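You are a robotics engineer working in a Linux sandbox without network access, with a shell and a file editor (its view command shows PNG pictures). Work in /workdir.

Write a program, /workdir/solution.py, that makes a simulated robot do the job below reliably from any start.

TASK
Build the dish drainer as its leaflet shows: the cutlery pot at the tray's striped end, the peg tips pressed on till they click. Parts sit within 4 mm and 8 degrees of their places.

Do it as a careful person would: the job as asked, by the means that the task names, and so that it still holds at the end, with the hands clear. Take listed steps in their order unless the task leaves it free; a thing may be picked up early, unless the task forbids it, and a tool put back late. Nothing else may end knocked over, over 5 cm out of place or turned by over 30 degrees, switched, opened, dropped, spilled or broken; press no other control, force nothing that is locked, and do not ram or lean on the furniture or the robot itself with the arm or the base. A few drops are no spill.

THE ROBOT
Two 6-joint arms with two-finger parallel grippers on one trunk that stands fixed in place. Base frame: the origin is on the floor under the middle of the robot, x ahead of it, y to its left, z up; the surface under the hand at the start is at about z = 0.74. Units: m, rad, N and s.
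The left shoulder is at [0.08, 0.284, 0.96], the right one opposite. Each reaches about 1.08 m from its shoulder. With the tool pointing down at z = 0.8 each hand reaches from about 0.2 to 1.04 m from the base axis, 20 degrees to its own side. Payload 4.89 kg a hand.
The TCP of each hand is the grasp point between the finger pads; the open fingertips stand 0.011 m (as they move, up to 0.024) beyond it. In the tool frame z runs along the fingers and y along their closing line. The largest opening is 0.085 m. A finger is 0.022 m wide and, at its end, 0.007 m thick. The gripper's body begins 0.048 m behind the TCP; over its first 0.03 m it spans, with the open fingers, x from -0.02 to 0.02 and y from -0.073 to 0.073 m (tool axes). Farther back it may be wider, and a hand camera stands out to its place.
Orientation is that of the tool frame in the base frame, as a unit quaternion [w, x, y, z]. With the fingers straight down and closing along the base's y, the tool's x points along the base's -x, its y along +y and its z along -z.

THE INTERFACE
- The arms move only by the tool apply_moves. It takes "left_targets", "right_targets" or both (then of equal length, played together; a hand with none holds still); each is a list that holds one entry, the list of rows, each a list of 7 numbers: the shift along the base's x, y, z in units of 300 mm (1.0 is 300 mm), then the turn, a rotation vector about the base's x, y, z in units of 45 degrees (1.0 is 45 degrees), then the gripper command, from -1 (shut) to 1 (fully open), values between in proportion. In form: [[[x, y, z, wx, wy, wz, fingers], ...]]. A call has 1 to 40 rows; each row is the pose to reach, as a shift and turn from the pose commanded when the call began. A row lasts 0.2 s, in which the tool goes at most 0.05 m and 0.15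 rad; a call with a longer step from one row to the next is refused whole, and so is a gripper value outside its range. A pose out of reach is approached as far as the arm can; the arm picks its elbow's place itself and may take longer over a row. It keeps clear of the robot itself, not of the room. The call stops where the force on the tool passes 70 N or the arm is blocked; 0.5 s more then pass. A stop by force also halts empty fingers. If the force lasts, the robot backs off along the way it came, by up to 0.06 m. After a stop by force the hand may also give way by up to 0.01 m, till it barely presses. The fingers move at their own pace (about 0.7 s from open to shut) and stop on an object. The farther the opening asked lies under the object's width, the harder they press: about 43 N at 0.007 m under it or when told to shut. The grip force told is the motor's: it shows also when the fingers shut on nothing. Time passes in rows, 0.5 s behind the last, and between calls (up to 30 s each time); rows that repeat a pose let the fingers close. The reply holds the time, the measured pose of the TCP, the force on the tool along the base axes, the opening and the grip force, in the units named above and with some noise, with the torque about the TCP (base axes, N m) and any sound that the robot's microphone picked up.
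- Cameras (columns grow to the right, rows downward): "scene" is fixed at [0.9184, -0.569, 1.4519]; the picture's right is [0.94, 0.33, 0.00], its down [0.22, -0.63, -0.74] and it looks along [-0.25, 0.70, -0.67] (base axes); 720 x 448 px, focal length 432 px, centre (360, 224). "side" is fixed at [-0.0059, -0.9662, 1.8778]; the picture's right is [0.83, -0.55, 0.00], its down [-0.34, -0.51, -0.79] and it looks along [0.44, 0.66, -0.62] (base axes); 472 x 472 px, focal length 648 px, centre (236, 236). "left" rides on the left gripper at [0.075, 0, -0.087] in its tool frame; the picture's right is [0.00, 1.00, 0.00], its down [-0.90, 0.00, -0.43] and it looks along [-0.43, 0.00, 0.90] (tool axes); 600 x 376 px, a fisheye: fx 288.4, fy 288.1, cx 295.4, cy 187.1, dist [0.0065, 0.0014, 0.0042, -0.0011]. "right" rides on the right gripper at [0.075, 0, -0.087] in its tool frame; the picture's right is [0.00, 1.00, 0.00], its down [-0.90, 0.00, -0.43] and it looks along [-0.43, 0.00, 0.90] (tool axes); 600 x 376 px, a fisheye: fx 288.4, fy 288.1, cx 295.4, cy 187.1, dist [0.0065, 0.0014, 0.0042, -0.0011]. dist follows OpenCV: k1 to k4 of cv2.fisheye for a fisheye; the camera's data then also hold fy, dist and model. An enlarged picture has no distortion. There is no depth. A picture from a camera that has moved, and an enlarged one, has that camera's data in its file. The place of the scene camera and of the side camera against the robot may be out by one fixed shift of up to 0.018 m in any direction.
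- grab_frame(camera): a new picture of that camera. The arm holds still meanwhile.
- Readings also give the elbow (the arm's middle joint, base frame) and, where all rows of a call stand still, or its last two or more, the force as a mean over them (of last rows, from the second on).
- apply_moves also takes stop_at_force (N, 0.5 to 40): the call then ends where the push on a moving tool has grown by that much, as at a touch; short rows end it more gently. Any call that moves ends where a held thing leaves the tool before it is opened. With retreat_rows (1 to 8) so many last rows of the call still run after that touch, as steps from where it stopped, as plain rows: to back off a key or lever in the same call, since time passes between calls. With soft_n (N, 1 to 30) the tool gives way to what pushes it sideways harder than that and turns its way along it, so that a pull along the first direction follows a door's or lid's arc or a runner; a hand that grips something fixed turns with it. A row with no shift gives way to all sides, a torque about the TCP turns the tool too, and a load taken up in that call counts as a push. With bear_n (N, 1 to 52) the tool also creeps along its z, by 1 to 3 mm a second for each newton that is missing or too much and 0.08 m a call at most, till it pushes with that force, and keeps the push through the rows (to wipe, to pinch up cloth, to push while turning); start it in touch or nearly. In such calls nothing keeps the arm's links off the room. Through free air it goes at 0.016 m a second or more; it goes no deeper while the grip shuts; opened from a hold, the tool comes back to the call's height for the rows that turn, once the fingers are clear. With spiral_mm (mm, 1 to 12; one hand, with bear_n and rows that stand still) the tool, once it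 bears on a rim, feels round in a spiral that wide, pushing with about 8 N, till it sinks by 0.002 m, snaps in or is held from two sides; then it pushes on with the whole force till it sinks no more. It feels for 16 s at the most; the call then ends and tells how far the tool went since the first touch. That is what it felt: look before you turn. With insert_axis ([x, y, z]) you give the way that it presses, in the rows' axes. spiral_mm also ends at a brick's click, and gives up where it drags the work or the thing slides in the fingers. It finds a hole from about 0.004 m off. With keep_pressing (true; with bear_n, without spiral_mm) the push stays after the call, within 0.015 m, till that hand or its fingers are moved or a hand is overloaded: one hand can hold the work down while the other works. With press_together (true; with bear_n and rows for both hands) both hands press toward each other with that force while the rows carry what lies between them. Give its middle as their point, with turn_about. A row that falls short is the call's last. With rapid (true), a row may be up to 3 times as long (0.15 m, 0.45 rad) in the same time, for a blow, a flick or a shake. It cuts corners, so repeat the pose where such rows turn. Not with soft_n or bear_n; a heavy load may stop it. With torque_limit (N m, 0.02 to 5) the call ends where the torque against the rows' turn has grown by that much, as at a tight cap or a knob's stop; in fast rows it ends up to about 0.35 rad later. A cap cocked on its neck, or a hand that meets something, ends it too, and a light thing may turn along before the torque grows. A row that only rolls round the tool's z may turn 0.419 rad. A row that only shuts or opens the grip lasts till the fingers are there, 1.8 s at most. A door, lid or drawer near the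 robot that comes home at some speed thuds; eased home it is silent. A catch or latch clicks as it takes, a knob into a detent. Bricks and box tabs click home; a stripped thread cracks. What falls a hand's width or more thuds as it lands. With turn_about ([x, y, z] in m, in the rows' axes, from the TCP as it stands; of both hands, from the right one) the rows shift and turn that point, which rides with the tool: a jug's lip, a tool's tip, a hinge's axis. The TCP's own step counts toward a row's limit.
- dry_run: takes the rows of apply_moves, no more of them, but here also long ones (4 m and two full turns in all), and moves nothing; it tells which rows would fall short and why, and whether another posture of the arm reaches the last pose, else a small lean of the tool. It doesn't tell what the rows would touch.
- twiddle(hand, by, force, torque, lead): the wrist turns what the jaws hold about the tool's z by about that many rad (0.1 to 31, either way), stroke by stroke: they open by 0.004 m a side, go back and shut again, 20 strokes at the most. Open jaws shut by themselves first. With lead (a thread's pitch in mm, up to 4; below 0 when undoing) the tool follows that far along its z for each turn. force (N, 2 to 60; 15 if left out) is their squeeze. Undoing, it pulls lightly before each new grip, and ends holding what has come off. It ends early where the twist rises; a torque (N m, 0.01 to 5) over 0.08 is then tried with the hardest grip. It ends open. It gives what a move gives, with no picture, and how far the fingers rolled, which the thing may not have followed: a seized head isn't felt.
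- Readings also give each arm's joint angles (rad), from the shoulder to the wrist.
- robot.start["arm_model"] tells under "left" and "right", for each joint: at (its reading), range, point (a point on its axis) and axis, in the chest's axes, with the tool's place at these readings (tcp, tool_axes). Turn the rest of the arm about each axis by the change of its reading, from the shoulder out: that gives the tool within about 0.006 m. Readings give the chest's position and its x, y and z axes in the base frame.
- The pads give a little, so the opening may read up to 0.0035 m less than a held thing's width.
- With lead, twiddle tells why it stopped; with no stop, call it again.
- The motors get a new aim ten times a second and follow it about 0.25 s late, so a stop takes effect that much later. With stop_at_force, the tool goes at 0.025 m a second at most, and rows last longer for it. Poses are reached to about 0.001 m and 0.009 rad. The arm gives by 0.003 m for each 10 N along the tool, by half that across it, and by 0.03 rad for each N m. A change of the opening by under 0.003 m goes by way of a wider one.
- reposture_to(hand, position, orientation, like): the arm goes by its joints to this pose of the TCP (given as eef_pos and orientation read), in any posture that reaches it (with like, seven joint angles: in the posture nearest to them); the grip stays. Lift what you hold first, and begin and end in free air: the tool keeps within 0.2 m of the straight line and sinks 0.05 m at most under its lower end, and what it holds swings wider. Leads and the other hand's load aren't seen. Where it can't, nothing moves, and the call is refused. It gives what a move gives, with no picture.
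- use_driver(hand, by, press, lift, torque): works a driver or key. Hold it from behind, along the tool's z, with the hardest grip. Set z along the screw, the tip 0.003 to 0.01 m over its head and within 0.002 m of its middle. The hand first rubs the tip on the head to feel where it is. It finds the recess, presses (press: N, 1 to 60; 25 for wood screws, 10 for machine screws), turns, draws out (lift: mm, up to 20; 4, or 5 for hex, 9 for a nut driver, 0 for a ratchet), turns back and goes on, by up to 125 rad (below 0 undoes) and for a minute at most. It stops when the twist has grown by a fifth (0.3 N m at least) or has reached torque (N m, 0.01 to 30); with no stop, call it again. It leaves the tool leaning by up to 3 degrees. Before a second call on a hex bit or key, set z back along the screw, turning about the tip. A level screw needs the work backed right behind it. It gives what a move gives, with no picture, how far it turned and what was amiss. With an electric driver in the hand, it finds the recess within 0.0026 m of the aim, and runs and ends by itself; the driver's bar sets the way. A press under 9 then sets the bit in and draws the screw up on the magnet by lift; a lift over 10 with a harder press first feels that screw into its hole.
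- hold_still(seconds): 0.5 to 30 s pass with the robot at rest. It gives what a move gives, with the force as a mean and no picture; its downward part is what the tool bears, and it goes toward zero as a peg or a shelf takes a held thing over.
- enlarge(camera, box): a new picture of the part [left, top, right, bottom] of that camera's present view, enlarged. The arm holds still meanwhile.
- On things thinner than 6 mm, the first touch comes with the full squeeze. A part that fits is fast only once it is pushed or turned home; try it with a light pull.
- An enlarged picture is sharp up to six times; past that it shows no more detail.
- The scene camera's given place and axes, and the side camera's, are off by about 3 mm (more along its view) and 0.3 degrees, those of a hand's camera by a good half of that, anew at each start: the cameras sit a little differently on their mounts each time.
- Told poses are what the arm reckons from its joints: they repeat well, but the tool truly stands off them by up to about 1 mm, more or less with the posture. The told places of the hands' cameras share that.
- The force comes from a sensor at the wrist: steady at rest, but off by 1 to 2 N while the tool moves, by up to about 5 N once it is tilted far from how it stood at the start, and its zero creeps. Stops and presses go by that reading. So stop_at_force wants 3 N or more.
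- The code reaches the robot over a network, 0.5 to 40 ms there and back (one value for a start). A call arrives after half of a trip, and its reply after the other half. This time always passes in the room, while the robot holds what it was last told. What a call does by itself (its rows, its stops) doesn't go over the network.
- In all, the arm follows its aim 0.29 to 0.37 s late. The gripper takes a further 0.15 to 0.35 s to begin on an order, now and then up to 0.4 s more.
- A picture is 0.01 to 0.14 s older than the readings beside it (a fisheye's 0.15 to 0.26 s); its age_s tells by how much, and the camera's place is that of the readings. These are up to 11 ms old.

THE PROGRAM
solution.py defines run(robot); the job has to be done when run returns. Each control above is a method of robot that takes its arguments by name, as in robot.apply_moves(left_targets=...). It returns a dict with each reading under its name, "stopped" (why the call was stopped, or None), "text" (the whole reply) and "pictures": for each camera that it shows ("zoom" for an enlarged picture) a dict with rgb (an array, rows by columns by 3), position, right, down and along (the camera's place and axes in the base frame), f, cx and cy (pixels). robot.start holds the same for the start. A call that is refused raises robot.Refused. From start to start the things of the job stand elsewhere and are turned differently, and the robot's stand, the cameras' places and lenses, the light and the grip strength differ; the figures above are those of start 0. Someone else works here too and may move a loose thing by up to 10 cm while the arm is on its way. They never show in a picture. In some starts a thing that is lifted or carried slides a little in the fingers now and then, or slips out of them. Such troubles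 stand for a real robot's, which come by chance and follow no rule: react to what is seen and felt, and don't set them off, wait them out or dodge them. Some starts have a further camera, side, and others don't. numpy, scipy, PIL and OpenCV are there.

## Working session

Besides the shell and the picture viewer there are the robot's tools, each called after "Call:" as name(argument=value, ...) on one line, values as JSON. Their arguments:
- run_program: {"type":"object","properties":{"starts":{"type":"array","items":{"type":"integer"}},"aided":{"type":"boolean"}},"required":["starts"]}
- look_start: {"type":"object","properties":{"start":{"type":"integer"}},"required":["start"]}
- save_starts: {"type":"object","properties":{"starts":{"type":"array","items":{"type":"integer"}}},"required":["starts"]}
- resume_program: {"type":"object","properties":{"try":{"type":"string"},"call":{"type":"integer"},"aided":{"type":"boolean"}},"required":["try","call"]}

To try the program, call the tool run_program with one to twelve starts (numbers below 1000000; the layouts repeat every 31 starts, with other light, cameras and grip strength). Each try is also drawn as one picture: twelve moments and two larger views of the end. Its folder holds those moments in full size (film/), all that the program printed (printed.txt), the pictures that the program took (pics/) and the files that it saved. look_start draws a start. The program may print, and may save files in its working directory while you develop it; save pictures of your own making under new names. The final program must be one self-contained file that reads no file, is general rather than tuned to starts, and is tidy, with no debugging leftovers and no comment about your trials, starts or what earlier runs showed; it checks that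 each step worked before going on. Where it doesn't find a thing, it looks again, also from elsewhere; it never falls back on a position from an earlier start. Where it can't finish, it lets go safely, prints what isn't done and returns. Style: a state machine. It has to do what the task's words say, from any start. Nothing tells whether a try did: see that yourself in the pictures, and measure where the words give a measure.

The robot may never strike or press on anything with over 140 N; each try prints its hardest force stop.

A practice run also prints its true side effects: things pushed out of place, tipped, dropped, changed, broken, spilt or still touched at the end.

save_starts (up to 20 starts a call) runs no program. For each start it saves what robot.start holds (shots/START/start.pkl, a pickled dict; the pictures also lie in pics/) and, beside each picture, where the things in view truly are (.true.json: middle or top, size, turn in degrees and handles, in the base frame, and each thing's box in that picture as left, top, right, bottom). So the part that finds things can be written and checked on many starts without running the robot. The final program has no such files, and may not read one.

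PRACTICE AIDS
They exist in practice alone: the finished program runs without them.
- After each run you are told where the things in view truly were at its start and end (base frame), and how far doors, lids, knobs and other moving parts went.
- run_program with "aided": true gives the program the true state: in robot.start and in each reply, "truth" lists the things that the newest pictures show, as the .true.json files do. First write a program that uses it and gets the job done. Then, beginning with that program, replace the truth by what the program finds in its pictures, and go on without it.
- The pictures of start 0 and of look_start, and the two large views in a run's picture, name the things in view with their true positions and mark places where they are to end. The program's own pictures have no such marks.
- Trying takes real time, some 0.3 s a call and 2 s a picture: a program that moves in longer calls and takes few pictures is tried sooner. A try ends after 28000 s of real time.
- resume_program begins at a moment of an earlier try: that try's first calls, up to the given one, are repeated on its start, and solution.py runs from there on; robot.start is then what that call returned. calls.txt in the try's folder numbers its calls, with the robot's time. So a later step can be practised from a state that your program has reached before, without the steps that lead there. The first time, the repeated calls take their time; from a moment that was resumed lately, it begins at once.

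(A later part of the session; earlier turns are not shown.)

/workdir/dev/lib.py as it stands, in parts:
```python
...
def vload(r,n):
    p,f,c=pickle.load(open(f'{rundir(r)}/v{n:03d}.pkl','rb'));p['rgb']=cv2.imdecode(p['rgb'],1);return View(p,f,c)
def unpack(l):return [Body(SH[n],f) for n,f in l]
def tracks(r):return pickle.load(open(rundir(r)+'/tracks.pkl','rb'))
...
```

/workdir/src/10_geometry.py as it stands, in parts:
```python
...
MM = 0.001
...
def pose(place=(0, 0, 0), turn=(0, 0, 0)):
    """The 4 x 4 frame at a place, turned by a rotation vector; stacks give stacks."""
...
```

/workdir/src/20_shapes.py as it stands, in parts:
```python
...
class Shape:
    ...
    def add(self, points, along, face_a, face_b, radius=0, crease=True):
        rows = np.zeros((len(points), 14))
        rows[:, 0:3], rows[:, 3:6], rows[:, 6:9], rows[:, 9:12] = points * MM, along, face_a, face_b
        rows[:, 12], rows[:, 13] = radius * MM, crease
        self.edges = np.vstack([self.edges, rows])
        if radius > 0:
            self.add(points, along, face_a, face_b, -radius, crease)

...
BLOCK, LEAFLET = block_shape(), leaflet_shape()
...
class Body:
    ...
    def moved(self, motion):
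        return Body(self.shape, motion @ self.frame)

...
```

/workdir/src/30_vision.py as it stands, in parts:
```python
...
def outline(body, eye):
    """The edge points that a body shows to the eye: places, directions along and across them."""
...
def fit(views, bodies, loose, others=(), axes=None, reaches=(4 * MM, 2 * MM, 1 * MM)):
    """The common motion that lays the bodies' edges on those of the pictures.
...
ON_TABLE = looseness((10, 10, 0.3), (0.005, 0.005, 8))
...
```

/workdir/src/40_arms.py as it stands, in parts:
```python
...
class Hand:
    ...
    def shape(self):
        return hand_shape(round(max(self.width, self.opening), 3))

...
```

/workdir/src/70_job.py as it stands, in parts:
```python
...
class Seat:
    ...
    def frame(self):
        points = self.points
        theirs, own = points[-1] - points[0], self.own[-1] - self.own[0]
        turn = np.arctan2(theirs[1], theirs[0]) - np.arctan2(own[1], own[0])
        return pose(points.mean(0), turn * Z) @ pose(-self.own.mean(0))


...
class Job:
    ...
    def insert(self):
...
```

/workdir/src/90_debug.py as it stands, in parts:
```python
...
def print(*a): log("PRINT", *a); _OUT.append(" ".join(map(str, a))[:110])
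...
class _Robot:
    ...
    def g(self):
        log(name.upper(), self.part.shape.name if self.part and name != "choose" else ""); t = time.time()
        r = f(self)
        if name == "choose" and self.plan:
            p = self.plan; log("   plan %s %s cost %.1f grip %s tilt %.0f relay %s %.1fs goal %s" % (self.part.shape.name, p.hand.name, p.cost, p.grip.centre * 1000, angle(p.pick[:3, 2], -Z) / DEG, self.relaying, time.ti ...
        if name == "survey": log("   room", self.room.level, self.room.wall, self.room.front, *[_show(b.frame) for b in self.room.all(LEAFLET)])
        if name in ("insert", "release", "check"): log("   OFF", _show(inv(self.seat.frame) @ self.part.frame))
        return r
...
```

```bash
cd /workdir && grep -ho "heard.*" runs/008*/log.txt | sort | uniq -c; grep -h -B1 -A1 "heard" runs/008_start{0,11}/log.txt | sed 's/  */ /g' | cut -c1-110; grep -h -A4 "^DRAW" runs/008_start{0,11}/log.txt | sed 's/  */ /g'| cut -c1-100 | grep -v "g0$"; cat > /tmp/t.py <<'EOF'
import sys,time;sys.path.insert(0,'/workdir/dev')
from lib import *
from collections import defaultdict
D=defaultdict(list);rng=np.random.default_rng(0)
for r in('0','7','9','11','27'):
    seen=set()
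    for i,t in enumerate(tracks(r)):
        if len(t[0])<2 or t[0][0] in seen:continue
        seen.add(t[0][0]);v=vload(r,t[0][0]);A=unpack(t[1])+unpack(t[2])
        for b in A[len(t[1]):]:
            if b.shape is LEAFLET or b.frame[2,3]>0.743 or norm(b.centre-v.eye)>0.42:continue
            n=len(outline(b,v.eye)[0]);f=fit([v],[b],ON_TABLE,A,reaches=(5*MM,3*MM,2*MM))
            if f.seen<0.5*n:continue
            a=rng.uniform(0,6.3);g=fit([v],[b.moved(pose((.06*np.cos(a),.06*np.sin(a),0)))],ON_TABLE,[x for x in A if x is not b],reaches=(5*MM,3*MM,2*MM))
            D[b.shape.name].append((f.share,g.share,norm(b.moved(f.motion).centre-b.centre)*1000))
for k,v in D.items():v=np.array(v);print(k,len(v),'true',np.percentile(v[:,0],[0,3,50]),'moved',np.percentile(v[:,1],[50,80,95]),'d',np.percentile(v[:,2],[50,100]))
EOF
python /tmp/t.py
```

```text
     10 heard: snap
 c218 t404 r n8 stop_a=5 [546.6 193.2 911.1] F [0.5 0.1 0.6] w20.0 g43
 c219 t405 r n4 stop_a=10 [547.1 193.2 905.5] F [ 0.6 -0.7 2.2] w20.0 g42 heard: snap
 c220 t407 r n4 bear_n=12 [547.6 193.8 904.6] F [-0.1 -0.8 12.1] w20.0 g43
--
 c238 t434 r n7 stop_a=5 [515.7 99.9 910.8] F [0.7 0. 0.5] w20.0 g42
 c239 t436 r n4 stop_a=10 [515. 100.8 905.3] F [ 0.2 -0.8 1.5] w20.0 g43 heard: snap
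 c240 t437 r n4 bear_n=12 [515.3 100.5 904.7] F [ 0.2 -0.2 10.9] w20.0 g43
--
 c191 t350 r n4 stop_a=10 [465. 130.5 904.6] F [0.7 0.6 2.3] w20.0 g24
 c192 t351 r n4 bear_n=12 [464.8 131.2 903.5] F [ 0.6 0.1 10.3] w20.0 g22 heard: snap
 OFF [-0. 0.6 -2.8] r[-0.1 -0.1 -0. ]
--
 c210 t382 r n8 stop_a=5 [532.5 57.1 910.2] F [1. 0.6 0.2] w20.0 g23
 c211 t384 r n4 stop_a=10 [533.1 56.3 904.3] F [0.8 1.1 1.7] w20.0 g22 heard: snap
 c212 t385 r n4 bear_n=12 [533.9 57. 903.6] F [ 1. 0.9 12.5] w20.0 g23
DRAW_TRAY tray
 c36 t74 l n4 [823.9 240.9 772.2] F [-0.1 -0.3 0.9] w4.0 g40
 c37 t84 l n12 stop_a=15 [604. 220.2 772.2] F [1.7 0.8 1.4] w4.0 g40
--
DRAW_TRAY tray
 c35 t77 l n4 [623.4 54.3 770.6] F [-0.2 0.2 0.5] w4.0 g20
 c36 t86 l n11 stop_a=15 [423. 24.3 770.8] F [3. 1.7 2.9] w4.0 g20
rail 28 true [0.88 0.9  0.98] moved [0.28 0.34 0.47] d [0.73 1.92]
bearer 10 true [0.8  0.81 0.91] moved [0.35 0.52 0.57] d [1.05 4.25]
tip 53 true [0.59 0.91 0.96] moved [0.   0.16 0.35] d [0.78 1.52]
pot 10 true [0.77 0.79 0.91] moved [0.25 0.29 0.36] d [0.73 1.33]
peg block 62 true [0.89 0.92 0.99] moved [0.21 0.3  0.47] d [0.75 1.91]
```

```bash
cd /workdir && cat build.sh && wc -l src/*.py && cat src/10_geometry.py src/20_shapes.py
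```

```text
#!/bin/bash
# build.sh [final]
cd /workdir
python - "$1" <<'PY'
import glob,sys
fs=sorted(glob.glob('src/[0-8]*.py' if sys.argv[1]=='final' else 'src/*.py'))
open('solution.py','w').write('\n\n\n'.join(open(f).read().strip('\n') for f in fs)+'\n')
PY
python -c "import solution" && rm -rf __pycache__ && wc -l solution.py
  104 src/10_geometry.py
  318 src/20_shapes.py
  239 src/30_vision.py
  157 src/40_arms.py
  210 src/50_room.py
   65 src/60_finding.py
  270 src/70_job.py
   61 src/90_debug.py
 1424 total
"""Build the dish drainer in the order of its leaflet.

The left hand lays the bearers and the rails; the right hand sets the long pegs, the pot, the
tips, the divider and the short pegs. Parts are found by fitting their outlines to the edges in
the hand cameras' pictures. The state machine is the class Job at the end of the file.
"""
import itertools
from collections import namedtuple
from functools import cached_property, lru_cache

import cv2
import numpy as np
from numpy.linalg import inv, norm
from scipy.spatial.transform import Rotation

MM = 0.001
DEG = np.pi / 180
X, Y, Z = np.eye(3)


# ------------------------------------------------------------------------------------ geometry

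def unit(v):
    return v / (norm(v, axis=-1, keepdims=True) + 1e-12)


def dot(a, b):
    return (a * b).sum(-1)


def ramp(v, zero, one):
    return np.clip((v - zero) / (one - zero), 0, 1)


def span(half, step):
    """Evenly spaced values from -half to half, with 0 among them."""
    n = int(round(half / step))
    return np.arange(-n, n + 1) * step


def pose(place=(0, 0, 0), turn=(0, 0, 0)):
    """The 4 x 4 frame at a place, turned by a rotation vector; stacks give stacks."""
    place, turn = np.broadcast_arrays(np.asarray(place, float), np.asarray(turn, float))
    frame = np.zeros(place.shape[:-1] + (4, 4))
    frame[..., :3, :3] = Rotation.from_rotvec(turn.copy()).as_matrix()
    frame[..., :3, 3] = place
    frame[..., 3, 3] = 1
    return frame


def axes_pose(place, x, y, z):
    return np.vstack([np.column_stack([x, y, z, place]), [0, 0, 0, 1]])


def rotate(frame, vectors):
    return vectors @ np.swapaxes(frame[..., :3, :3], -1, -2)


def apply(frame, points):
    shift = frame[..., :3, 3]
    return rotate(frame, points) + (shift[:, None] if frame.ndim == 3 else shift)


def shifted(frame, shift):
    return pose(shift) @ frame


def turned(frame, turn, about):
    return pose(about, turn) @ pose(-about) @ frame


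def turn_between(start, end):
    return Rotation.from_matrix(end[:3, :3] @ start[:3, :3].T).as_rotvec()


def angle(a, b):
    return np.arccos(np.clip(a @ b, -1, 1))


def heading(frame):
    return np.arctan2(frame[1, 0], frame[0, 0])


def box_points(box, step):
    """Points on the surface of a box, which is given by its low and its high corner."""
    counts = np.maximum(2, np.ceil((box[1] - box[0]) / step).astype(int) + 1)
    cells = np.indices(counts).reshape(3, -1).T
    cells = cells[((cells == 0) | (cells == counts - 1)).any(1)]
    return box[0] + cells / (counts - 1) * (box[1] - box[0])


def box_distance(points, boxes):
    """The signed distance of each point from the nearest of the boxes."""
    out = np.maximum(boxes[:, None, 0] - points, points - boxes[:, None, 1])
    return (norm(np.maximum(out, 0), axis=2) + np.minimum(out.max(2), 0)).min(0)


def behind_boxes(points, eye, boxes, grow):
    """Whether the boxes, grown on all sides, hide each point from the eye."""
    way = eye - points
    way = np.where(abs(way) < 1e-9, 1e-9, way)
    low, high = (boxes[:, None, 0] - grow - points) / way, (boxes[:, None, 1] + grow - points) / way
    enter, leave = np.minimum(low, high).max(2), np.maximum(low, high).min(2)
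    return ((enter < leave) & (leave > 0) & (enter < 1)).any(0)
# ------------------------------------------------------------------------------------- the kit

Grip = namedtuple("Grip", "centre axis width opening cost")


class Shape:
    """The edges, the bulk and the grips of a kind of part. It is drawn in mm and kept in m.

    A row of edges holds a point, the edge's direction, the normals of its two faces, the signed
    radius of a rounded edge, and whether the edge shows also inside the part's outline.
    """

    def __init__(self, name, colour=None, round_=False):
        self.name, self.colour, self.round = name, colour, round_
        self.edges = np.zeros((0, 14))
        self.boxes = np.zeros((0, 2, 3))
        self.skin = np.zeros((0, 3))
        self.coloured = np.zeros((0, 3))
        self.grips = []
        self.flips = [np.eye(4)]
        self.rests = [np.eye(4)]

    @cached_property
    def centre(self):
        return (self.skin.min(0) + self.skin.max(0)) / 2

    @cached_property
    def size(self):
        return np.ptp(self.skin, axis=0)

    @cached_property
    def corners(self):
        return np.vstack([box_points(box, 1.0) for box in self.boxes])

    @cached_property
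    def symmetries(self):
        spins = pose(turn=np.outer(np.arange(24 if self.round else 1) * 15 * DEG, Z))
        return [flip @ spin for flip in self.flips for spin in spins]

    def add(self, points, along, face_a, face_b, radius=0, crease=True):
        rows = np.zeros((len(points), 14))
        rows[:, 0:3], rows[:, 3:6], rows[:, 6:9], rows[:, 9:12] = points * MM, along, face_a, face_b
        rows[:, 12], rows[:, 13] = radius * MM, crease
        self.edges = np.vstack([self.edges, rows])
        if radius > 0:
            self.add(points, along, face_a, face_b, -radius, crease)

    def line(self, start, end, face_a, face_b, step, **style):
        start, way = np.array(start, float), np.subtract(end, start)
        n = int(round(norm(way) / step))
        self.add(start + np.outer((np.arange(n) + 0.5) / max(n, 1), way), unit(way), face_a, face_b, **style)

    def ring(self, centre, half_x, half_y, corner, faces, step, **style):
        """A level rounded rectangle; its faces' normals rise from outward by these degrees."""
        for quarter, signs in enumerate([(1, 1), (-1, 1), (-1, -1), (1, -1)]):
            def normals(out):
                return [np.cos(rise * DEG) * out + np.sin(rise * DEG) * Z for rise in faces]
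            hub = np.array([(half_x - corner) * signs[0], (half_y - corner) * signs[1], 0])
            n = int(round(corner * np.pi / 2 / step))
            turns = (quarter + (np.arange(n) + 0.5) / max(n, 1)) * np.pi / 2
            out = np.column_stack([np.cos(turns), np.sin(turns), 0 * turns])
            self.add(centre + hub + corner * out, np.cross(Z, out), *normals(out), **style)
            out = [X, Y, -X, -Y][quarter]
            along, end = np.cross(Z, out), centre + hub + corner * out
            self.line(end - 2 * (hub @ along) * along, end, *normals(out), step, **style)

    def prism(self, profile, near, far, step):
        """An anticlockwise outline in x and z, drawn out along y from near to far."""
        corners = np.array([(x, 0, z) for x, z in profile], float)
        sides = np.cross(Y, unit(np.roll(corners, -1, 0) - corners))
        for i, corner in enumerate(corners):
            for y, cap in ((near, -Y), (far, Y)):
                self.line(corners[i - 1] + y * Y, corner + y * Y, sides[i - 1], cap, step)
            self.line(corner + near * Y, corner + far * Y, sides[i - 1], sides[i], step / 2,
                      crease=sides[i - 1] @ sides[i] < 0.8 and sides[i - 1, 2] * sides[i, 2] < 0.5)

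    def box(self, xs, ys, zs):
        box = np.sort(np.array([xs, ys, zs], float).T, axis=0) * MM
        self.boxes = np.concatenate([self.boxes, box[None]])
        self.skin = np.vstack([self.skin, box_points(box, 11 * MM)])

    def paint(self, xs, ys, zs):
        self.coloured = np.vstack([self.coloured, np.array(list(itertools.product(xs, ys, zs))) * MM])

    def grip(self, centre, axis, width, cost=0.0):
        """Fingers may shut here along the axis; on a round part, along any line across it."""
        self.grips.append(Grip(np.array(centre) * MM, axis, width * MM, min(width + 13, 85) * MM, cost))

    def same_when_flipped(self, *axes):
        self.flips += [turned(np.eye(4), np.pi * axis, self.centre) for axis in axes]

    def may_lie(self, *quarter_turns):
        self.rests += [self.set_down(pose(turn=turn * np.pi / 2)) for turn in quarter_turns]

    def set_down(self, frame):
        """The frame, shifted so that the part's middle is over the origin and its foot at z = 0."""
        middle = apply(frame, self.centre)
        return shifted(frame, [-middle[0], -middle[1], -apply(frame, self.skin)[:, 2].min()])


def rounded(xs, zs, radii):
    """An anticlockwise rectangle from the high corner on, with these corner radii."""
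    profile = []
    for quarter, (i, j) in enumerate([(1, 1), (0, 1), (0, 0), (1, 0)]):
        r = radii[quarter]
        for turn in (quarter + np.linspace(0, 1, 4 if r else 1)) * np.pi / 2:
            profile.append((xs[i] + r * (np.cos(turn) + 1 - 2 * i), zs[j] + r * (np.sin(turn) + 1 - 2 * j)))
    return profile


TRAY_FLOOR, RAIL_SEAT, RAIL_HEIGHT, HOLE_DEPTH = 4, 16, 26, 16
BEARER_AT, RAIL_AT, LONG_HOLE, SHORT_HOLES = 105, 50, 45, (-30, -75, -120)
POT_HOLE, POT_FLOOR, TIP_DEPTH = -47, 6, 11


def tray_shape():
    s = Shape("tray", "teal")
    s.ring((0, 0, 14), 150, 95, 12, (90, 0), 6, crease=False)
    s.ring((134, 0, TRAY_FLOOR + 0.3), 8, 70, 0, (90, 90), 4)
    s.box((-150, 150), (-95, 95), (0, TRAY_FLOOR))
    for side in (-1, 1):
        s.box((147 * side, 150 * side), (-88, 88), (0, 13))
        s.box((-143, 143), (92 * side, 95 * side), (0, 13))
        s.grip((148.5 * side, 0, 15), X, 3)
        s.grip((0, 93.5 * side, 15), Y, 3)
    s.paint([134], [0, -62, 62, -30, 30], [TRAY_FLOOR])
    return s


def bearer_shape():
    s = Shape("bearer", "dark")
    notch = [(14.9, 28), (13.4, 26.5), (13.4, 18), (-13.4, 18), (-13.4, 26.5), (-14.9, 28)]
    notches = [(at + x, z) for at in (RAIL_AT, -RAIL_AT) for x, z in notch]
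    s.prism([(-89, 0), (89, 0), (89, 26.5), (87.5, 28), *notches, (-87.5, 28), (-89, 26.5)], -11, 11, 5)
    s.box((-89, 89), (-11, 11), (0, 18))
    for xs in ((-89, -63.4), (-36.6, 36.6), (63.4, 89)):
        s.box(xs, (-11, 11), (0, 27.5))
    s.paint([0, -82, 82, -50, 50, -25, 25], [0, -5, 5], [13])
    for x in (0, -20, 20, -76, 76):
        s.grip((x, 0, 19), Y, 22, abs(x) / 25)
    s.grip((0, 0, 24), X, 73.2, 1.5)
    s.same_when_flipped(Z)
    s.may_lie(X, 2 * X)
    return s


def rail_shape():
    s = Shape("rail", "light")
    notch = [(-12.9, 0), (-11.4, 1.5), (-11.4, 6), (11.4, 6), (11.4, 1.5), (12.9, 0)]
    notches = [(at + x, z) for at in (-BEARER_AT, BEARER_AT) for x, z in notch]
    s.prism([(-140, 0), *notches, (140, 0), (140, RAIL_HEIGHT), (-140, RAIL_HEIGHT)], -13, 13, 6)
    for x in (LONG_HOLE, *SHORT_HOLES):
        s.ring((x, 0, RAIL_HEIGHT), 6.2, 6.2, 6.2, (90, 90), 1.6)
    s.box((-140, 140), (-13, 13), (6, RAIL_HEIGHT))
    for xs in ((-140, -117), (-93, 93), (117, 140)):
        s.box(xs, (-13, 13), (0, 8))
    s.paint([0, -134, 134, -98, 98, -52, 70], [0, -6, 6], [18])
    for x in (0, -30, 30, -60, 60):
        s.grip((x, 0, 15), Y, 26, abs(x) / 20)
    s.may_lie(X, -X, 2 * X)
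    return s


def peg_shape(name, colour, length):
    s = Shape(name, colour, round_=True)
    for z, r, faces in ((0, 4.5, (-90, -45)), (1.5, 6, (-45, 0)), (length - 1.5, 6, (0, 45)), (length, 4.5, (45, 90))):
        s.ring((0, 0, z), r, r, r, faces, 1.2, crease=r < 6)
    s.line((0, 0, 2), (0, 0, length - 2), 0 * Z, 0 * Z, 2.5, radius=6)
    s.box((-6, 6), (-6, 6), (0, length))
    s.paint([0], [0], length * np.array([0.5, 0.07, 0.93, 0.2, 0.8, 0.35, 0.65]))
    for z, cost in ((12, 0), (length - 12, 0), (25, 1), (length - 25, 1), (length / 2, 3)):
        s.grip((0, 0, z), None, 12, cost)
    s.same_when_flipped(X)
    s.may_lie(Y)
    return s


def pot_shape():
    s = Shape("pot", "teal")
    s.prism([(-62, 0), (-29, 0), (-29, POT_FLOOR), (-62, POT_FLOOR)], -62, 62, 7)
    s.edges = s.edges[s.edges[:, 0] < -30 * MM]
    s.ring((0, 0, 85), 29, 62, 8, (90, 0), 4, crease=False)
    s.ring((0, 0, 85), 26, 59, 5, (90, 180), 4, crease=False)
    s.line((29, -54, 0), (29, 54, 0), X, -Z, 5)
    for side in (-1, 1):
        s.ring((POT_HOLE, RAIL_AT * side, POT_FLOOR), 7, 7, 7, (90, 90), 1.6)
        for x in (-12, 0, 12):
            s.ring((x, 32 * side, POT_FLOOR + 0.3), 2, 15, 0, (90, 90), 4)
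        for end in (-1, 1):
            s.line((21 * end, 54 * side, 8), (21 * end, 54 * side, 80), end * X, side * Y, 5, radius=8)
        s.box((26 * side, 29 * side), (-57, 57), (0, 84))
        s.box((-24, 24), (59 * side, 62 * side), (0, 84))
    s.box((-62, 26), (-62, 62), (0, POT_FLOOR))
    s.paint([0, -20, 20], [0, -52, 52], [45, 78])
    s.paint([-48], [-28, 0, 28], [3])
    s.grip((0, 0, 71), X, 58)
    for side in (-1, 1):
        s.grip((0, 60.5 * side, 74), Y, 3, 5)
    s.may_lie(X, -X, Y, -Y * 1.24, 2 * X)
    return s


def tip_shape():
    s = Shape("tip", "teal", round_=True)
    s.ring((0, 0, 18.6), 8, 8, 8, (90, 22), 1.2)
    s.ring((0, 0, 14), 10, 10, 10, (22, 0), 1.2, crease=False)
    s.ring((0, 0, 1), 10, 10, 10, (0, -90), 1.2)
    s.ring((0, 0, 0), 6.3, 6.3, 6.3, (-90, -90), 1.2)
    s.line((0, 0, 1), (0, 0, 13), 0 * Z, 0 * Z, 1.5, radius=10)
    s.box((-10, 10), (-10, 10), (0, 19))
    s.paint([0, -3, 3], [0, -3, 3], [10])
    s.grip((0, 0, 10), None, 20)
    s.may_lie(Y, 2 * X)
    return s


def divider_shape():
    s = Shape("divider", "white")
    s.prism(rounded((-25, 25), (0, 98), (6, 6, 6, 6)), -2, 2, 3)
    s.box((-25, 25), (-2, 2), (5, 93))
    s.box((-20, 20), (-2, 2), (0, 98))
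    s.paint([0, -18, 18], [0], [49, 8, 90])
    for z in (92, 6):
        s.grip((0, 0, z), Y, 4)
    for z in (88, 10):
        s.grip((0, 0, z), X, 50, 3)
    s.same_when_flipped(X, Y, Z)
    s.may_lie(X)
    return s


TRAY, BEARER, RAIL, POT = tray_shape(), bearer_shape(), rail_shape(), pot_shape()
TIP, DIVIDER = tip_shape(), divider_shape()
SHORT_PEG, LONG_PEG = peg_shape("short peg", "light", 80), peg_shape("long peg", "dark", 125)
SOCKETS = [(LONG_PEG if x == 50 else SHORT_PEG, pose((x * MM, y * MM, 4 * MM)))
           for x in (-100, -50, 0, 50) for y in (-24, 24)] + [(DIVIDER, pose((105 * MM, 0, 4 * MM), np.pi / 2 * Z))]


def block_shape():
    """The block in which the pegs and the divider come."""
    s = Shape("peg block", "wood")
    s.prism([(-120, 0), (125, 0), (125, 22), (-120, 22)], -42, 42, 8)
    s.box((-120, 125), (-42, 42), (0, 22))
    s.paint([0, -112, 80, -60], [0, -29, 29], [18])
    return s


def leaflet_shape():
    """The leaflet's board, which leans back from its lower edge."""
    s = Shape("leaflet")
    s.prism([(0, 0), (4, 0), (163, 254), (159, 254)], -210, 210, 10)
    for step in range(20):
        s.box((8 * step, 8 * step + 8), (-210, 210), (12.7 * step, 12.7 * step + 10))
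    return s


BLOCK, LEAFLET = block_shape(), leaflet_shape()


def fingertip(opening):
    """How far the fingertips stand beyond the TCP."""
    return np.sqrt(0.0571 ** 2 - (opening / 2 - 0.0056) ** 2) - 0.0336


def pads_shape(opening):
    s = Shape("finger pads")
    gap, tip = opening / 2 / MM, fingertip(opening) / MM
    half = [(11, tip - 37.4), (11, tip - 3.9), (9.67, tip - 1.33), (7.1, tip)]
    for side in (-1, 1):
        s.prism(half + [(-x, z) for x, z in half[::-1]], *sorted((side * gap, side * (gap + 6.6))), 1.5)
        s.line((11, side * (gap + 1.57), tip - 37), (11, side * (gap + 1.57), tip - 4), X, X, 1.5)
        s.box((-11, 11), (side * gap, side * (gap + 6.6)), (tip - 37.4, tip - 2))
    return s


FINGER_BOXES = 10


@lru_cache(None)
def hand_shape(opening):
    """The gripper in the tool frame: the fingers with their links, then the wrist and the camera."""
    s = Shape("hand")
    gap, tip = opening / 2 / MM, fingertip(opening) / MM
    for side in (-1, 1):
        s.box((-11, 11), (side * gap, side * (gap + 7)), (tip - 38, tip - 2))
        s.box((-9, 9), (side * gap, side * (gap + 7)), (tip - 6, tip))
        s.box((-8, 8), (side * gap, side * (gap + 13.5)), (tip - 40, tip - 6))
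        s.box((-16, 16), (side * gap, side * (gap + 26)), (tip - 58, tip - 40))
        s.box((-19, 19), (0, side * (62 + gap / 4)), (-100, -48))
    s.box((-35, 35), (-35, 35), (-200, -100))
    s.box((38, 95), (-15, 15), (-127, -84))
    s.box((-58, -34), (-17, 17), (-124, -84))
    return s


class Body:
    """A thing in the room, where it was last seen, and the body on which it rides, if any."""

    def __init__(self, shape, frame, base=None):
        self.shape, self.frame, self.base = shape, frame, base

    @property
    def centre(self):
        return apply(self.frame, self.shape.centre)

    @property
    def skin(self):
        return apply(self.frame, self.shape.skin)

    def moved(self, motion):
        return Body(self.shape, motion @ self.frame)

    def distance(self, points):
        return box_distance(apply(inv(self.frame), points), self.shape.boxes)

    def hides(self, points, eye, grow):
        back = inv(self.frame)
        return behind_boxes(apply(back, points), apply(back, eye), self.shape.boxes, grow)
```

```bash
cd /workdir && cat src/30_vision.py src/40_arms.py
```

```text
# -------------------------------------------------------------------------------------- vision

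Fit = namedtuple("Fit", "motion share seen")


def camera_frame(picture):
    axes = Rotation.from_matrix(np.column_stack([picture[k] for k in ("right", "down", "along")]))
    return pose(picture["position"], axes.as_rotvec())


def project(lens, points):
    """The pixel (column, row) of each point, which is given in the camera's axes."""
    x, y, z = np.moveaxis(points.astype(np.float32), -1, 0)
    if lens.get("model") == "fisheye":
        off_axis = np.hypot(x, y) + 1e-9
        t = np.arctan2(off_axis, z)
        k, tt = [float(v) for v in lens["dist"]], t * t
        scale = t * (1 + tt * (k[0] + tt * (k[1] + tt * (k[2] + tt * k[3])))) / off_axis
    else:
        scale = 1 / np.maximum(z, 1e-3)
    return (lens["cx"] - 0.5 + lens["f"] * scale * x, lens["cy"] - 0.5 + lens.get("fy", lens["f"]) * scale * y)


class View:
    """A picture with its camera's frame, and the part of it that the fingers leave free."""

    def __init__(self, picture, frame, covers=()):
        self.lens, self.frame, self.eye = picture, frame, frame[:3, 3]
        self.rgb = picture["rgb"].astype(np.float32)
        self.contrast = self.rgb @ np.float32([[0.33, 1, 0.5], [0.34, -1, 0.5], [0.33, 0, -1]])
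        blind = np.zeros(self.rgb.shape[:2], np.uint8)
        for cover in covers:
            outline = np.clip(np.column_stack(self.pixels(cover)), -9000, 9000).astype(np.int32)
            cv2.fillConvexPoly(blind, cv2.convexHull(outline), 1)
        if picture.get("model") == "fisheye":
            blind[cv2.blur(self.rgb, (3, 3)).max(2) < 8] = 1
        blind[[0, -1]] = blind[:, [0, -1]] = 1
        self.free = cv2.dilate(blind, np.ones((7, 7), np.uint8)) == 0
        self.maps = {}

    def pixels(self, points):
        return project(self.lens, (points - self.eye) @ self.frame[:3, :3])

    def pixel_size(self, points):
        return norm(points - self.eye, axis=-1) / self.lens["f"]

    def read(self, image, u, v):
        """The values of a map of this picture, of whatever size, at these pixels."""
        (rows, columns), (height, width) = image.shape[:2], self.free.shape
        return image[np.clip((v + 0.5) * (rows / height), 0, rows - 1).astype(np.int32),
                     np.clip((u + 0.5) * (columns / width), 0, columns - 1).astype(np.int32)]

    def colour_map(self, colour):
        """How much each pixel is of this colour, with the table taken for grey."""
        if colour not in self.maps:
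            r, g, b = np.moveaxis(np.log(cv2.GaussianBlur(self.rgb, (0, 0), 0.8) + 8), 2, 0)
            red, yellow = r - g, g - b
            grey = (np.hypot(red, yellow) < 0.2) & (g > 4.4)
            if grey.mean() > 0.03:
                red, yellow, g = red - np.median(red[grey]), yellow - np.median(yellow[grey]), g - np.median(g[grey])
            hue, chroma = np.arctan2(yellow, red) / DEG, np.hypot(red, yellow)
            wood = ramp(chroma, 0.1, 0.2) * ramp(hue, 5, 15) * ramp(hue, 92, 80)
            self.maps.update(wood=wood, light=wood * ramp(hue, 45, 54), dark=wood * ramp(hue, 56, 48),
                             teal=ramp(-red, 0.1, 0.22), white=ramp(chroma, 0.25, 0.15) * ramp(g, -0.1, 0.05))
        return self.maps[colour]

    def edge_map(self, shrink):
        """Edges of the shrunken picture as complex numbers: strength, and twice the direction."""
        if shrink not in self.maps:
            small = cv2.resize(self.contrast, None, fx=1 / shrink, fy=1 / shrink, interpolation=cv2.INTER_AREA)
            down, right = np.gradient(cv2.GaussianBlur(small, (0, 0), 0.7), axis=(0, 1))
            parts = np.dstack([(down ** 2 - right ** 2).sum(2), (-2 * down * right).sum(2)])
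            parts = cv2.GaussianBlur(parts / ((down ** 2 + right ** 2).sum(2)[..., None] + 36), (0, 0), 1.0)
            self.maps[shrink] = parts[..., 0] + 1j * parts[..., 1]
        return self.maps[shrink]


def blend(views, points, value, unseen):
    """A value at each point, as the mean over the views that show it; near views count most."""
    total, weights = unseen * 1e-3, 1e-3
    for view in views:
        u, v = view.pixels(points)
        weight = view.read(view.free, u, v) / ((points - view.eye) ** 2).sum(-1) ** 3
        total, weights = total + weight * value(view, u, v), weights + weight
    return total / weights


def colour_at(views, points, colour, unseen=0.5):
    return blend(views, points, lambda view, u, v: view.read(view.colour_map(colour), u, v), unseen)


def outline(body, eye):
    """The edge points that a body shows to the eye: places, directions along and across them."""
    edges = body.shape.edges
    points = apply(body.frame, edges[:, :3])
    along, face_a, face_b = (rotate(body.frame, edges[:, i:i + 3]) for i in (3, 6, 9))
    radius, crease = edges[:, 12], edges[:, 13] > 0
    to_eye = unit(eye - points)
    across = unit(np.cross(along, to_eye))
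    bulge = across * radius[:, None]
    points = points + bulge
    sees_a, sees_b = dot(face_a, to_eye) > 0.04, dot(face_b, to_eye) > 0.04
    on_arc = np.minimum(dot(bulge, face_a), dot(bulge, face_b)) >= -0.2 * abs(radius)
    shown = np.where(radius != 0, on_arc, np.where(crease, sees_a | sees_b, sees_a ^ sees_b))
    shown &= abs(dot(along, to_eye)) < 0.985
    if not body.shape.round:
        shown &= ~body.hides(points, eye, -0.6 * MM)
    return points[shown], along[shown], across[shown]


def visible_edges(view, bodies, others=()):
    """The outlines of the bodies, as far as they are in the picture and nothing hides them."""
    outlines = [outline(body, view.eye) for body in bodies]
    owner = np.concatenate([np.full(len(points), i) for i, (points, _, _) in enumerate(outlines)])
    points, along, across = (np.concatenate(column) for column in zip(*outlines))
    shown = view.read(view.free, *view.pixels(points))
    for i, body in enumerate([*bodies, *(other for other in others if other not in bodies)]):
        exposed = shown & (owner != i)
        shown[exposed] = ~body.hides(points[exposed], view.eye, 0.5 * MM)
    return points[shown], along[shown], across[shown]


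def nearby_edges(view, points, along, across, reach):
    """Offsets across each model edge at which the picture has an edge, and the edges' strengths."""
    step = np.maximum(0.6 * view.pixel_size(points), reach / 14)
    ticks = np.arange(-18, 19)
    line = points[:, None] + (ticks * step[:, None])[..., None] * across[:, None]
    profile = 0
    for side in (-2, -1, 0, 1, 2):
        u, v = view.pixels(line + (side * step)[:, None, None] * along[:, None])
        profile = profile + cv2.remap(view.contrast, np.float32(u), np.float32(v), cv2.INTER_LINEAR) / 5
    slope = norm(np.gradient(cv2.GaussianBlur(profile, (7, 1), 1.0), axis=1), axis=2)
    before, here, after = slope[:, :-2], slope[:, 1:-1], slope[:, 2:]
    peak = (here > before) & (here >= after) & view.read(view.free, u, v)[:, 1:-1]
    fraction = np.clip(0.5 * (before - after) / np.minimum(before + after - 2 * here, -1e-6), -0.5, 0.5)
    faint = np.maximum(2.0, 0.2 * here.max(1, keepdims=True))
    return (ticks[1:-1] + fraction) * step[:, None], peak * here ** 2 / (here ** 2 + faint ** 2)


def fit(views, bodies, loose, others=(), axes=None, reaches=(4 * MM, 2 * MM, 1 * MM)):
    """The common motion that lays the bodies' edges on those of the pictures.

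    loose tells how far they may be off: three shifts along and three turns about the axes of a
    frame. The result also has the share of the edge points that found an edge, and their number.
    """
    axes = pose(bodies[0].centre) if axes is None else axes
    stiffness, moved, motion = np.diag(1 / np.square(loose)), np.zeros(6), np.eye(4)
    for reach in reaches:
        about, found = apply(motion, axes[:3, 3]), []
        for view in views:
            points, along, across = visible_edges(view, [body.moved(motion) for body in bodies],
                                                  [other for other in others if other not in bodies])
            if len(points):
                lever = np.hstack([across @ axes[:3, :3], np.cross(points - about, across) @ axes[:3, :3]])
                found.append((lever, view.pixel_size(points), *nearby_edges(view, points, along, across, reach)))
        if not found:
            return Fit(motion, 0.0, 0)
        lever, pixel, offsets, strengths = (np.concatenate(column) for column in zip(*found))
        rows, step = np.arange(len(lever)), np.zeros(6)
        for narrowing in (0.7, 0.55, 0.4, 0.3, 0.25, 0.2):
            width = np.maximum(narrowing * reach, 0.8 * pixel)
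            appeal = strengths * np.exp(-0.5 * ((offsets - (lever @ step)[:, None]) / width[:, None]) ** 2)
            best = appeal.argmax(1)
            weighted = lever.T * appeal[rows, best] / (0.3 * MM + pixel) ** 2
            step = np.linalg.solve(weighted @ lever + stiffness, weighted @ offsets[rows, best] - stiffness @ moved)
        motion = shifted(turned(motion, rotate(axes, step[3:]), about), rotate(axes, step[:3]))
        moved += step
    near = abs(offsets[rows, best] - lever @ step) < 0.25 * MM + pixel
    return Fit(motion, np.average(near & (strengths[rows, best] > 0.4), weights=pixel ** -3), len(rows))


def best_fit(views, bodies, starts, loose, others=(), **options):
    """The best of the fits that begin with each of several motions."""
    others = [other for other in others if other not in bodies]
    best = Fit(np.eye(4), 0.0, 0)
    for start in starts:
        found = fit(views, [body.moved(start) for body in bodies], loose, others, **options)
        if found.share > best.share:
            best = found._replace(motion=found.motion @ start)
    return best


def looseness(shifts, turns):
    return np.r_[np.multiply(shifts, MM), np.multiply(turns, DEG)]


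ON_TABLE = looseness((10, 10, 0.3), (0.005, 0.005, 8))


def edge_scores(views, body, motions, tolerance):
    """For each motion of a body, how well its outline from above falls on edges of the pictures."""
    points, along, _ = outline(body, body.centre + 9 * Z)
    some = np.linspace(0, len(points) - 1, 64).astype(int)
    places = apply(motions, body.centre[None])
    shrink = {view: max(1, int(tolerance / view.pixel_size(places).min())) for view in views}
    scores = []
    for chunk in np.array_split(motions, len(motions) // 2000 + 1):
        def agreement(view, u, v):
            u2, v2 = view.pixels(apply(chunk, points[some] + along[some] * MM))
            way = (u2 - u) + 1j * (v2 - v) + 1e-9
            return (view.read(view.edge_map(shrink[view]), u, v) * way.conj() / way).real
        scores.append(blend(views, apply(chunk, points[some]), agreement, 0.15).mean(1))
    return np.concatenate(scores)


def coloured_motions(views, body, places, step, others):
    """The motions, each to one of the places, after which a body lies where its colour shows."""
    marks = apply(body.frame, body.shape.coloured)
    pivot = marks[0] * (1, 1, 0)
    places = places[colour_at(views, places + marks[0] - pivot, body.shape.colour, 0) > 0.45]
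    for other in others:
        places = places[other.distance(places + marks[0] - pivot) > 0]
    radius = norm((body.skin - pivot)[:, :2], axis=1).max()
    count = 1 if body.shape.round and abs(body.frame[2, 2]) > 0.9 else int(4 * radius / step)
    turns = pose(turn=np.outer(np.arange(count) * 2 * np.pi / count, Z)) @ pose(-pivot)
    at, turn = np.indices((len(places), count), np.int32).reshape(2, -1)
    missing = np.zeros(len(at))
    for i, mark in enumerate(apply(turns, marks).swapaxes(0, 1)):
        missing += 1 - colour_at(views, places[at] + mark[turn], body.shape.colour)
        kept = missing < 0.4 + 0.25 * (i + 1)
        at, turn, missing = at[kept], turn[kept], missing[kept]
    best = np.argsort(missing)[:12000]
    motions = turns[turn[best]]
    motions[:, :3, 3] += places[at[best]]
    return motions, 1 - missing[best] / len(marks)


def likely_motions(views, body, places, step, count, others):
    """The few motions of a body, all unlike, that suit its colour and its outline best."""
    motions, scores = coloured_motions(views, body, places, step, others)
    if not len(motions):
        return []
    scores = 0.5 * scores + edge_scores(views, body, motions, 0.8 * step)
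    ends, chosen = apply(motions, body.skin[[0, -1]]), []
    while len(chosen) < count and scores.max() > 0.45:
        best = scores.argmax()
        chosen.append(motions[best])
        scores[norm(ends - ends[best], axis=2).max(1) < 14 * MM] = 0
    return chosen
# ------------------------------------------------------------------------------------ the arms

SHOULDER = np.array([0.06, 0.42, 0.96])
UPPER_ARM, FOREARM, WRIST_OFFSET, WRIST_LINK, TOOL_LENGTH = 0.425, 0.392, 0.134, 0.1, 0.242
FULL_STRETCH, ARM_RADIUS, WIDE_OPEN = 0.805, 0.075, 0.085


class Setback(Exception):
    """A step has not worked out."""


class Posture:
    """How an arm stands for a tool frame, or for each of a stack; the right mirrors the left."""

    def __init__(self, side, tools):
        mirror = np.array([1, side, 1])
        place, x, z = (tools[..., :3, i] * mirror for i in (3, 0, 2))
        wrist = place - TOOL_LENGTH * z - SHOULDER
        offset = WRIST_OFFSET / np.maximum(norm(wrist[..., :2], axis=-1), WRIST_OFFSET)
        pan = np.arctan2(wrist[..., 1], wrist[..., 0]) + np.arcsin(offset)
        outward = np.stack([np.cos(pan), np.sin(pan), 0 * pan], -1)
        sideways = np.cross(Z, outward)
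        link = unit(np.cross(z, sideways))
        end = wrist - WRIST_LINK * link + WRIST_OFFSET * sideways
        self.stretch = norm(end, axis=-1)
        bend = np.arccos(np.clip((self.stretch ** 2 - UPPER_ARM ** 2 - FOREARM ** 2) / (2 * UPPER_ARM * FOREARM), -1, 1))
        lean = (np.arctan2(dot(end, outward), end[..., 2])
                - np.arctan2(FOREARM * np.sin(bend), UPPER_ARM + FOREARM * np.cos(bend)))
        pitch = lean + bend + np.arctan2(link[..., 2], dot(link, outward))
        elbow = UPPER_ARM * (np.sin(lean)[..., None] * outward + np.cos(lean)[..., None] * Z)
        self.roll = np.arctan2(dot(np.cross(link, x), z), -dot(link, x))
        self.outward = outward * mirror
        self.leftmost = (side * (np.stack([elbow, end, wrist])[..., 1] + SHOULDER[1])).max(0) + ARM_RADIUS
        self.possible = ((self.stretch < FULL_STRETCH) & (self.stretch > 0.2) & (abs(self.roll) < 2.9)
                         & (abs(dot(z, sideways)) < 0.88) & (pitch > 0.8) & (pitch < 3.6) & (z[..., 2] < -0.45))


def downward(place, pitch=0.0):
    """A tool frame with the fingers down, or pitched ahead, and the camera on the robot's side."""
    return pose(place, (np.pi - pitch) * Y)


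def in_steps(frames, step):
    """The way from the first frame through the others, in steps of limited shift and turn."""
    way = []
    for start, end in zip(frames, frames[1:]):
        shift, turn = end[:3, 3] - start[:3, 3], turn_between(start, end)
        n = int(max(norm(shift), 0.32 * norm(turn)) / step) + 1
        way += [shifted(turned(start, turn * k / n, start[:3, 3]), shift * k / n) for k in range(1, n + 1)]
    return np.array(way)


class Hand:
    """An arm with its gripper and camera, and the part that it holds."""

    def __init__(self, robot, name, side):
        self.robot, self.name, self.side = robot, name, side
        self.opening = WIDE_OPEN
        self.load = self.hold = None
        self.note(robot.start)
        self.lens = robot.grab_frame(camera=name)["pictures"][name]
        self.mount = inv(self.tool) @ camera_frame(self.lens)

    def note(self, reply):
        w, x, y, z = reply[self.name + "_orientation"]
        self.tool = pose(reply[self.name + "_eef_pos"], Rotation.from_quat([x, y, z, w]).as_rotvec())
        self.width = reply[self.name + "_grip_width"]
        self.force = np.array(reply[self.name + "_ft_force"])
        self.reply = reply
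        if self.load:
            self.load.frame = self.tool @ self.hold

    @property
    def shape(self):
        return hand_shape(round(max(self.width, self.opening), 3))

    def posture(self, tools):
        return Posture(self.side, tools)

    def play(self, tools, **options):
        """Go through the tool frames, a row for each. Tell whether the last one was reached."""
        for first in range(0, len(tools), 22):
            rows = [np.r_[(tool - self.tool)[:3, 3] / 0.3, turn_between(self.tool, tool) / (45 * DEG),
                          2 * self.opening / WIDE_OPEN - 1].tolist() for tool in tools[first:first + 22]]
            self.note(self.robot.apply_moves(**{self.name + "_targets": [rows]}, **options))
            if self.reply["stopped"]:
                return False
        return True

    def follow(self, *tools, step=0.044):
        if not self.play([*in_steps([self.tool, *tools], step), *[tools[-1]] * 3]):
            raise Setback("the %s arm was stopped: %s" % (self.name, self.reply["stopped"]))

    def feel_to(self, tool, force, step=4 * MM):
        """Go slowly to a tool frame. Tell whether nothing pushed back with this force on the way."""
        return self.play(in_steps([self.tool, tool], step), stop_at_force=force)

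    def press_down(self, force, rows, **options):
        self.play([self.tool] * rows, bear_n=force, insert_axis=[0, 0, -1], **options)

    def open_to(self, opening):
        self.opening, self.load = min(opening, WIDE_OPEN), None
        self.play([self.tool] * 4)

    def sweep(self, goal):
        """Tool frames from here to the goal, in which the wrist rolls the way its range allows."""
        start = self.tool
        tilt = unit(np.cross(start[:3, 2], goal[:3, 2])) * angle(start[:3, 2], goal[:3, 2])
        shift, (first, last) = (goal - start)[:3, 3], self.posture(np.array([start, goal])).roll
        turn = max(abs(last - first), norm(turn_between(start, goal)))
        share = np.linspace(0, 1, int(max(norm(shift) / 0.036, turn / 0.11)) + 2)
        frames = pose(start[:3, 3] + np.outer(share, shift), np.outer(share, tilt)) @ shifted(start, -start[:3, 3])
        excess = self.posture(frames).roll - (first + share * (last - first))
        return frames @ pose(turn=np.outer(self.side * excess, Z))

    def pixels(self, tool, points):
        return np.column_stack(project(self.lens, apply(inv(tool @ self.mount), points)))

    def sees(self, tool, points):
        """Which of the points the camera would see from a tool frame, past the fingers and the load."""
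        pixels, size = self.pixels(tool, points), np.array(self.lens["rgb"].shape[1::-1])
        local, eye = apply(inv(tool), points), self.mount[:3, 3]
        seen = (abs(pixels - size / 2) < size / 2 - 12).all(1)
        seen &= ~behind_boxes(local, eye, self.shape.boxes[:FINGER_BOXES], 1 * MM)
        if self.load:
            seen &= ~Body(self.load.shape, self.hold).hides(local, eye, 0)
        return seen

    def picture(self, points=None):
        """The whole picture, or the part of it round the points, enlarged."""
        if points is None:
            return self.robot.grab_frame(camera=self.name)["pictures"][self.name]
        size = np.array(self.lens["rgb"].shape[1::-1])
        pixels = np.clip(self.pixels(self.tool, points), 0, size)
        side = int(np.clip(np.ptp(pixels, axis=0).max() + 40, 110, size[1]))
        corner = np.clip((pixels.min(0) + pixels.max(0) - side) / 2, 0, size - side).astype(int)
        return self.robot.enlarge(camera=self.name, box=np.r_[corner, corner + side].tolist())["pictures"]["zoom"]

    def view(self, points=None):
        fingers = [apply(self.tool, box_points(box, 12 * MM)) for box in self.shape.boxes[:FINGER_BOXES]]
        return View(self.picture(points), self.tool @ self.mount, fingers)

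    def calibrate(self):
        """Learn from the finger pads in its picture how the camera truly sits on the hand."""
        corrections, eye = [], pose(self.mount[:3, 3])
        for opening in (0.04, 0.06, WIDE_OPEN):
            self.open_to(opening)
            pads = Body(pads_shape((opening + self.width) / 2), np.eye(4))
            views = [View(self.picture(apply(self.tool, pads.skin)), self.mount)]
            starts = pose([(x, y, 0) for x in span(3 * MM, 1.5 * MM) for y in span(3 * MM, 1.5 * MM)])
            found = best_fit(views, [pads], starts, looseness((5, 5, 5), (0.2, 0.2, 0.2)), axes=eye,
                             reaches=(2 * MM, 1 * MM, 0.7 * MM))
            if found.share > 0.65:
                corrections.append(np.r_[found.motion[:3, 3], turn_between(np.eye(4), found.motion)])
        if corrections:
            self.mount = inv(pose(*np.mean(corrections, 0).reshape(2, 3))) @ self.mount
        return bool(corrections)
```

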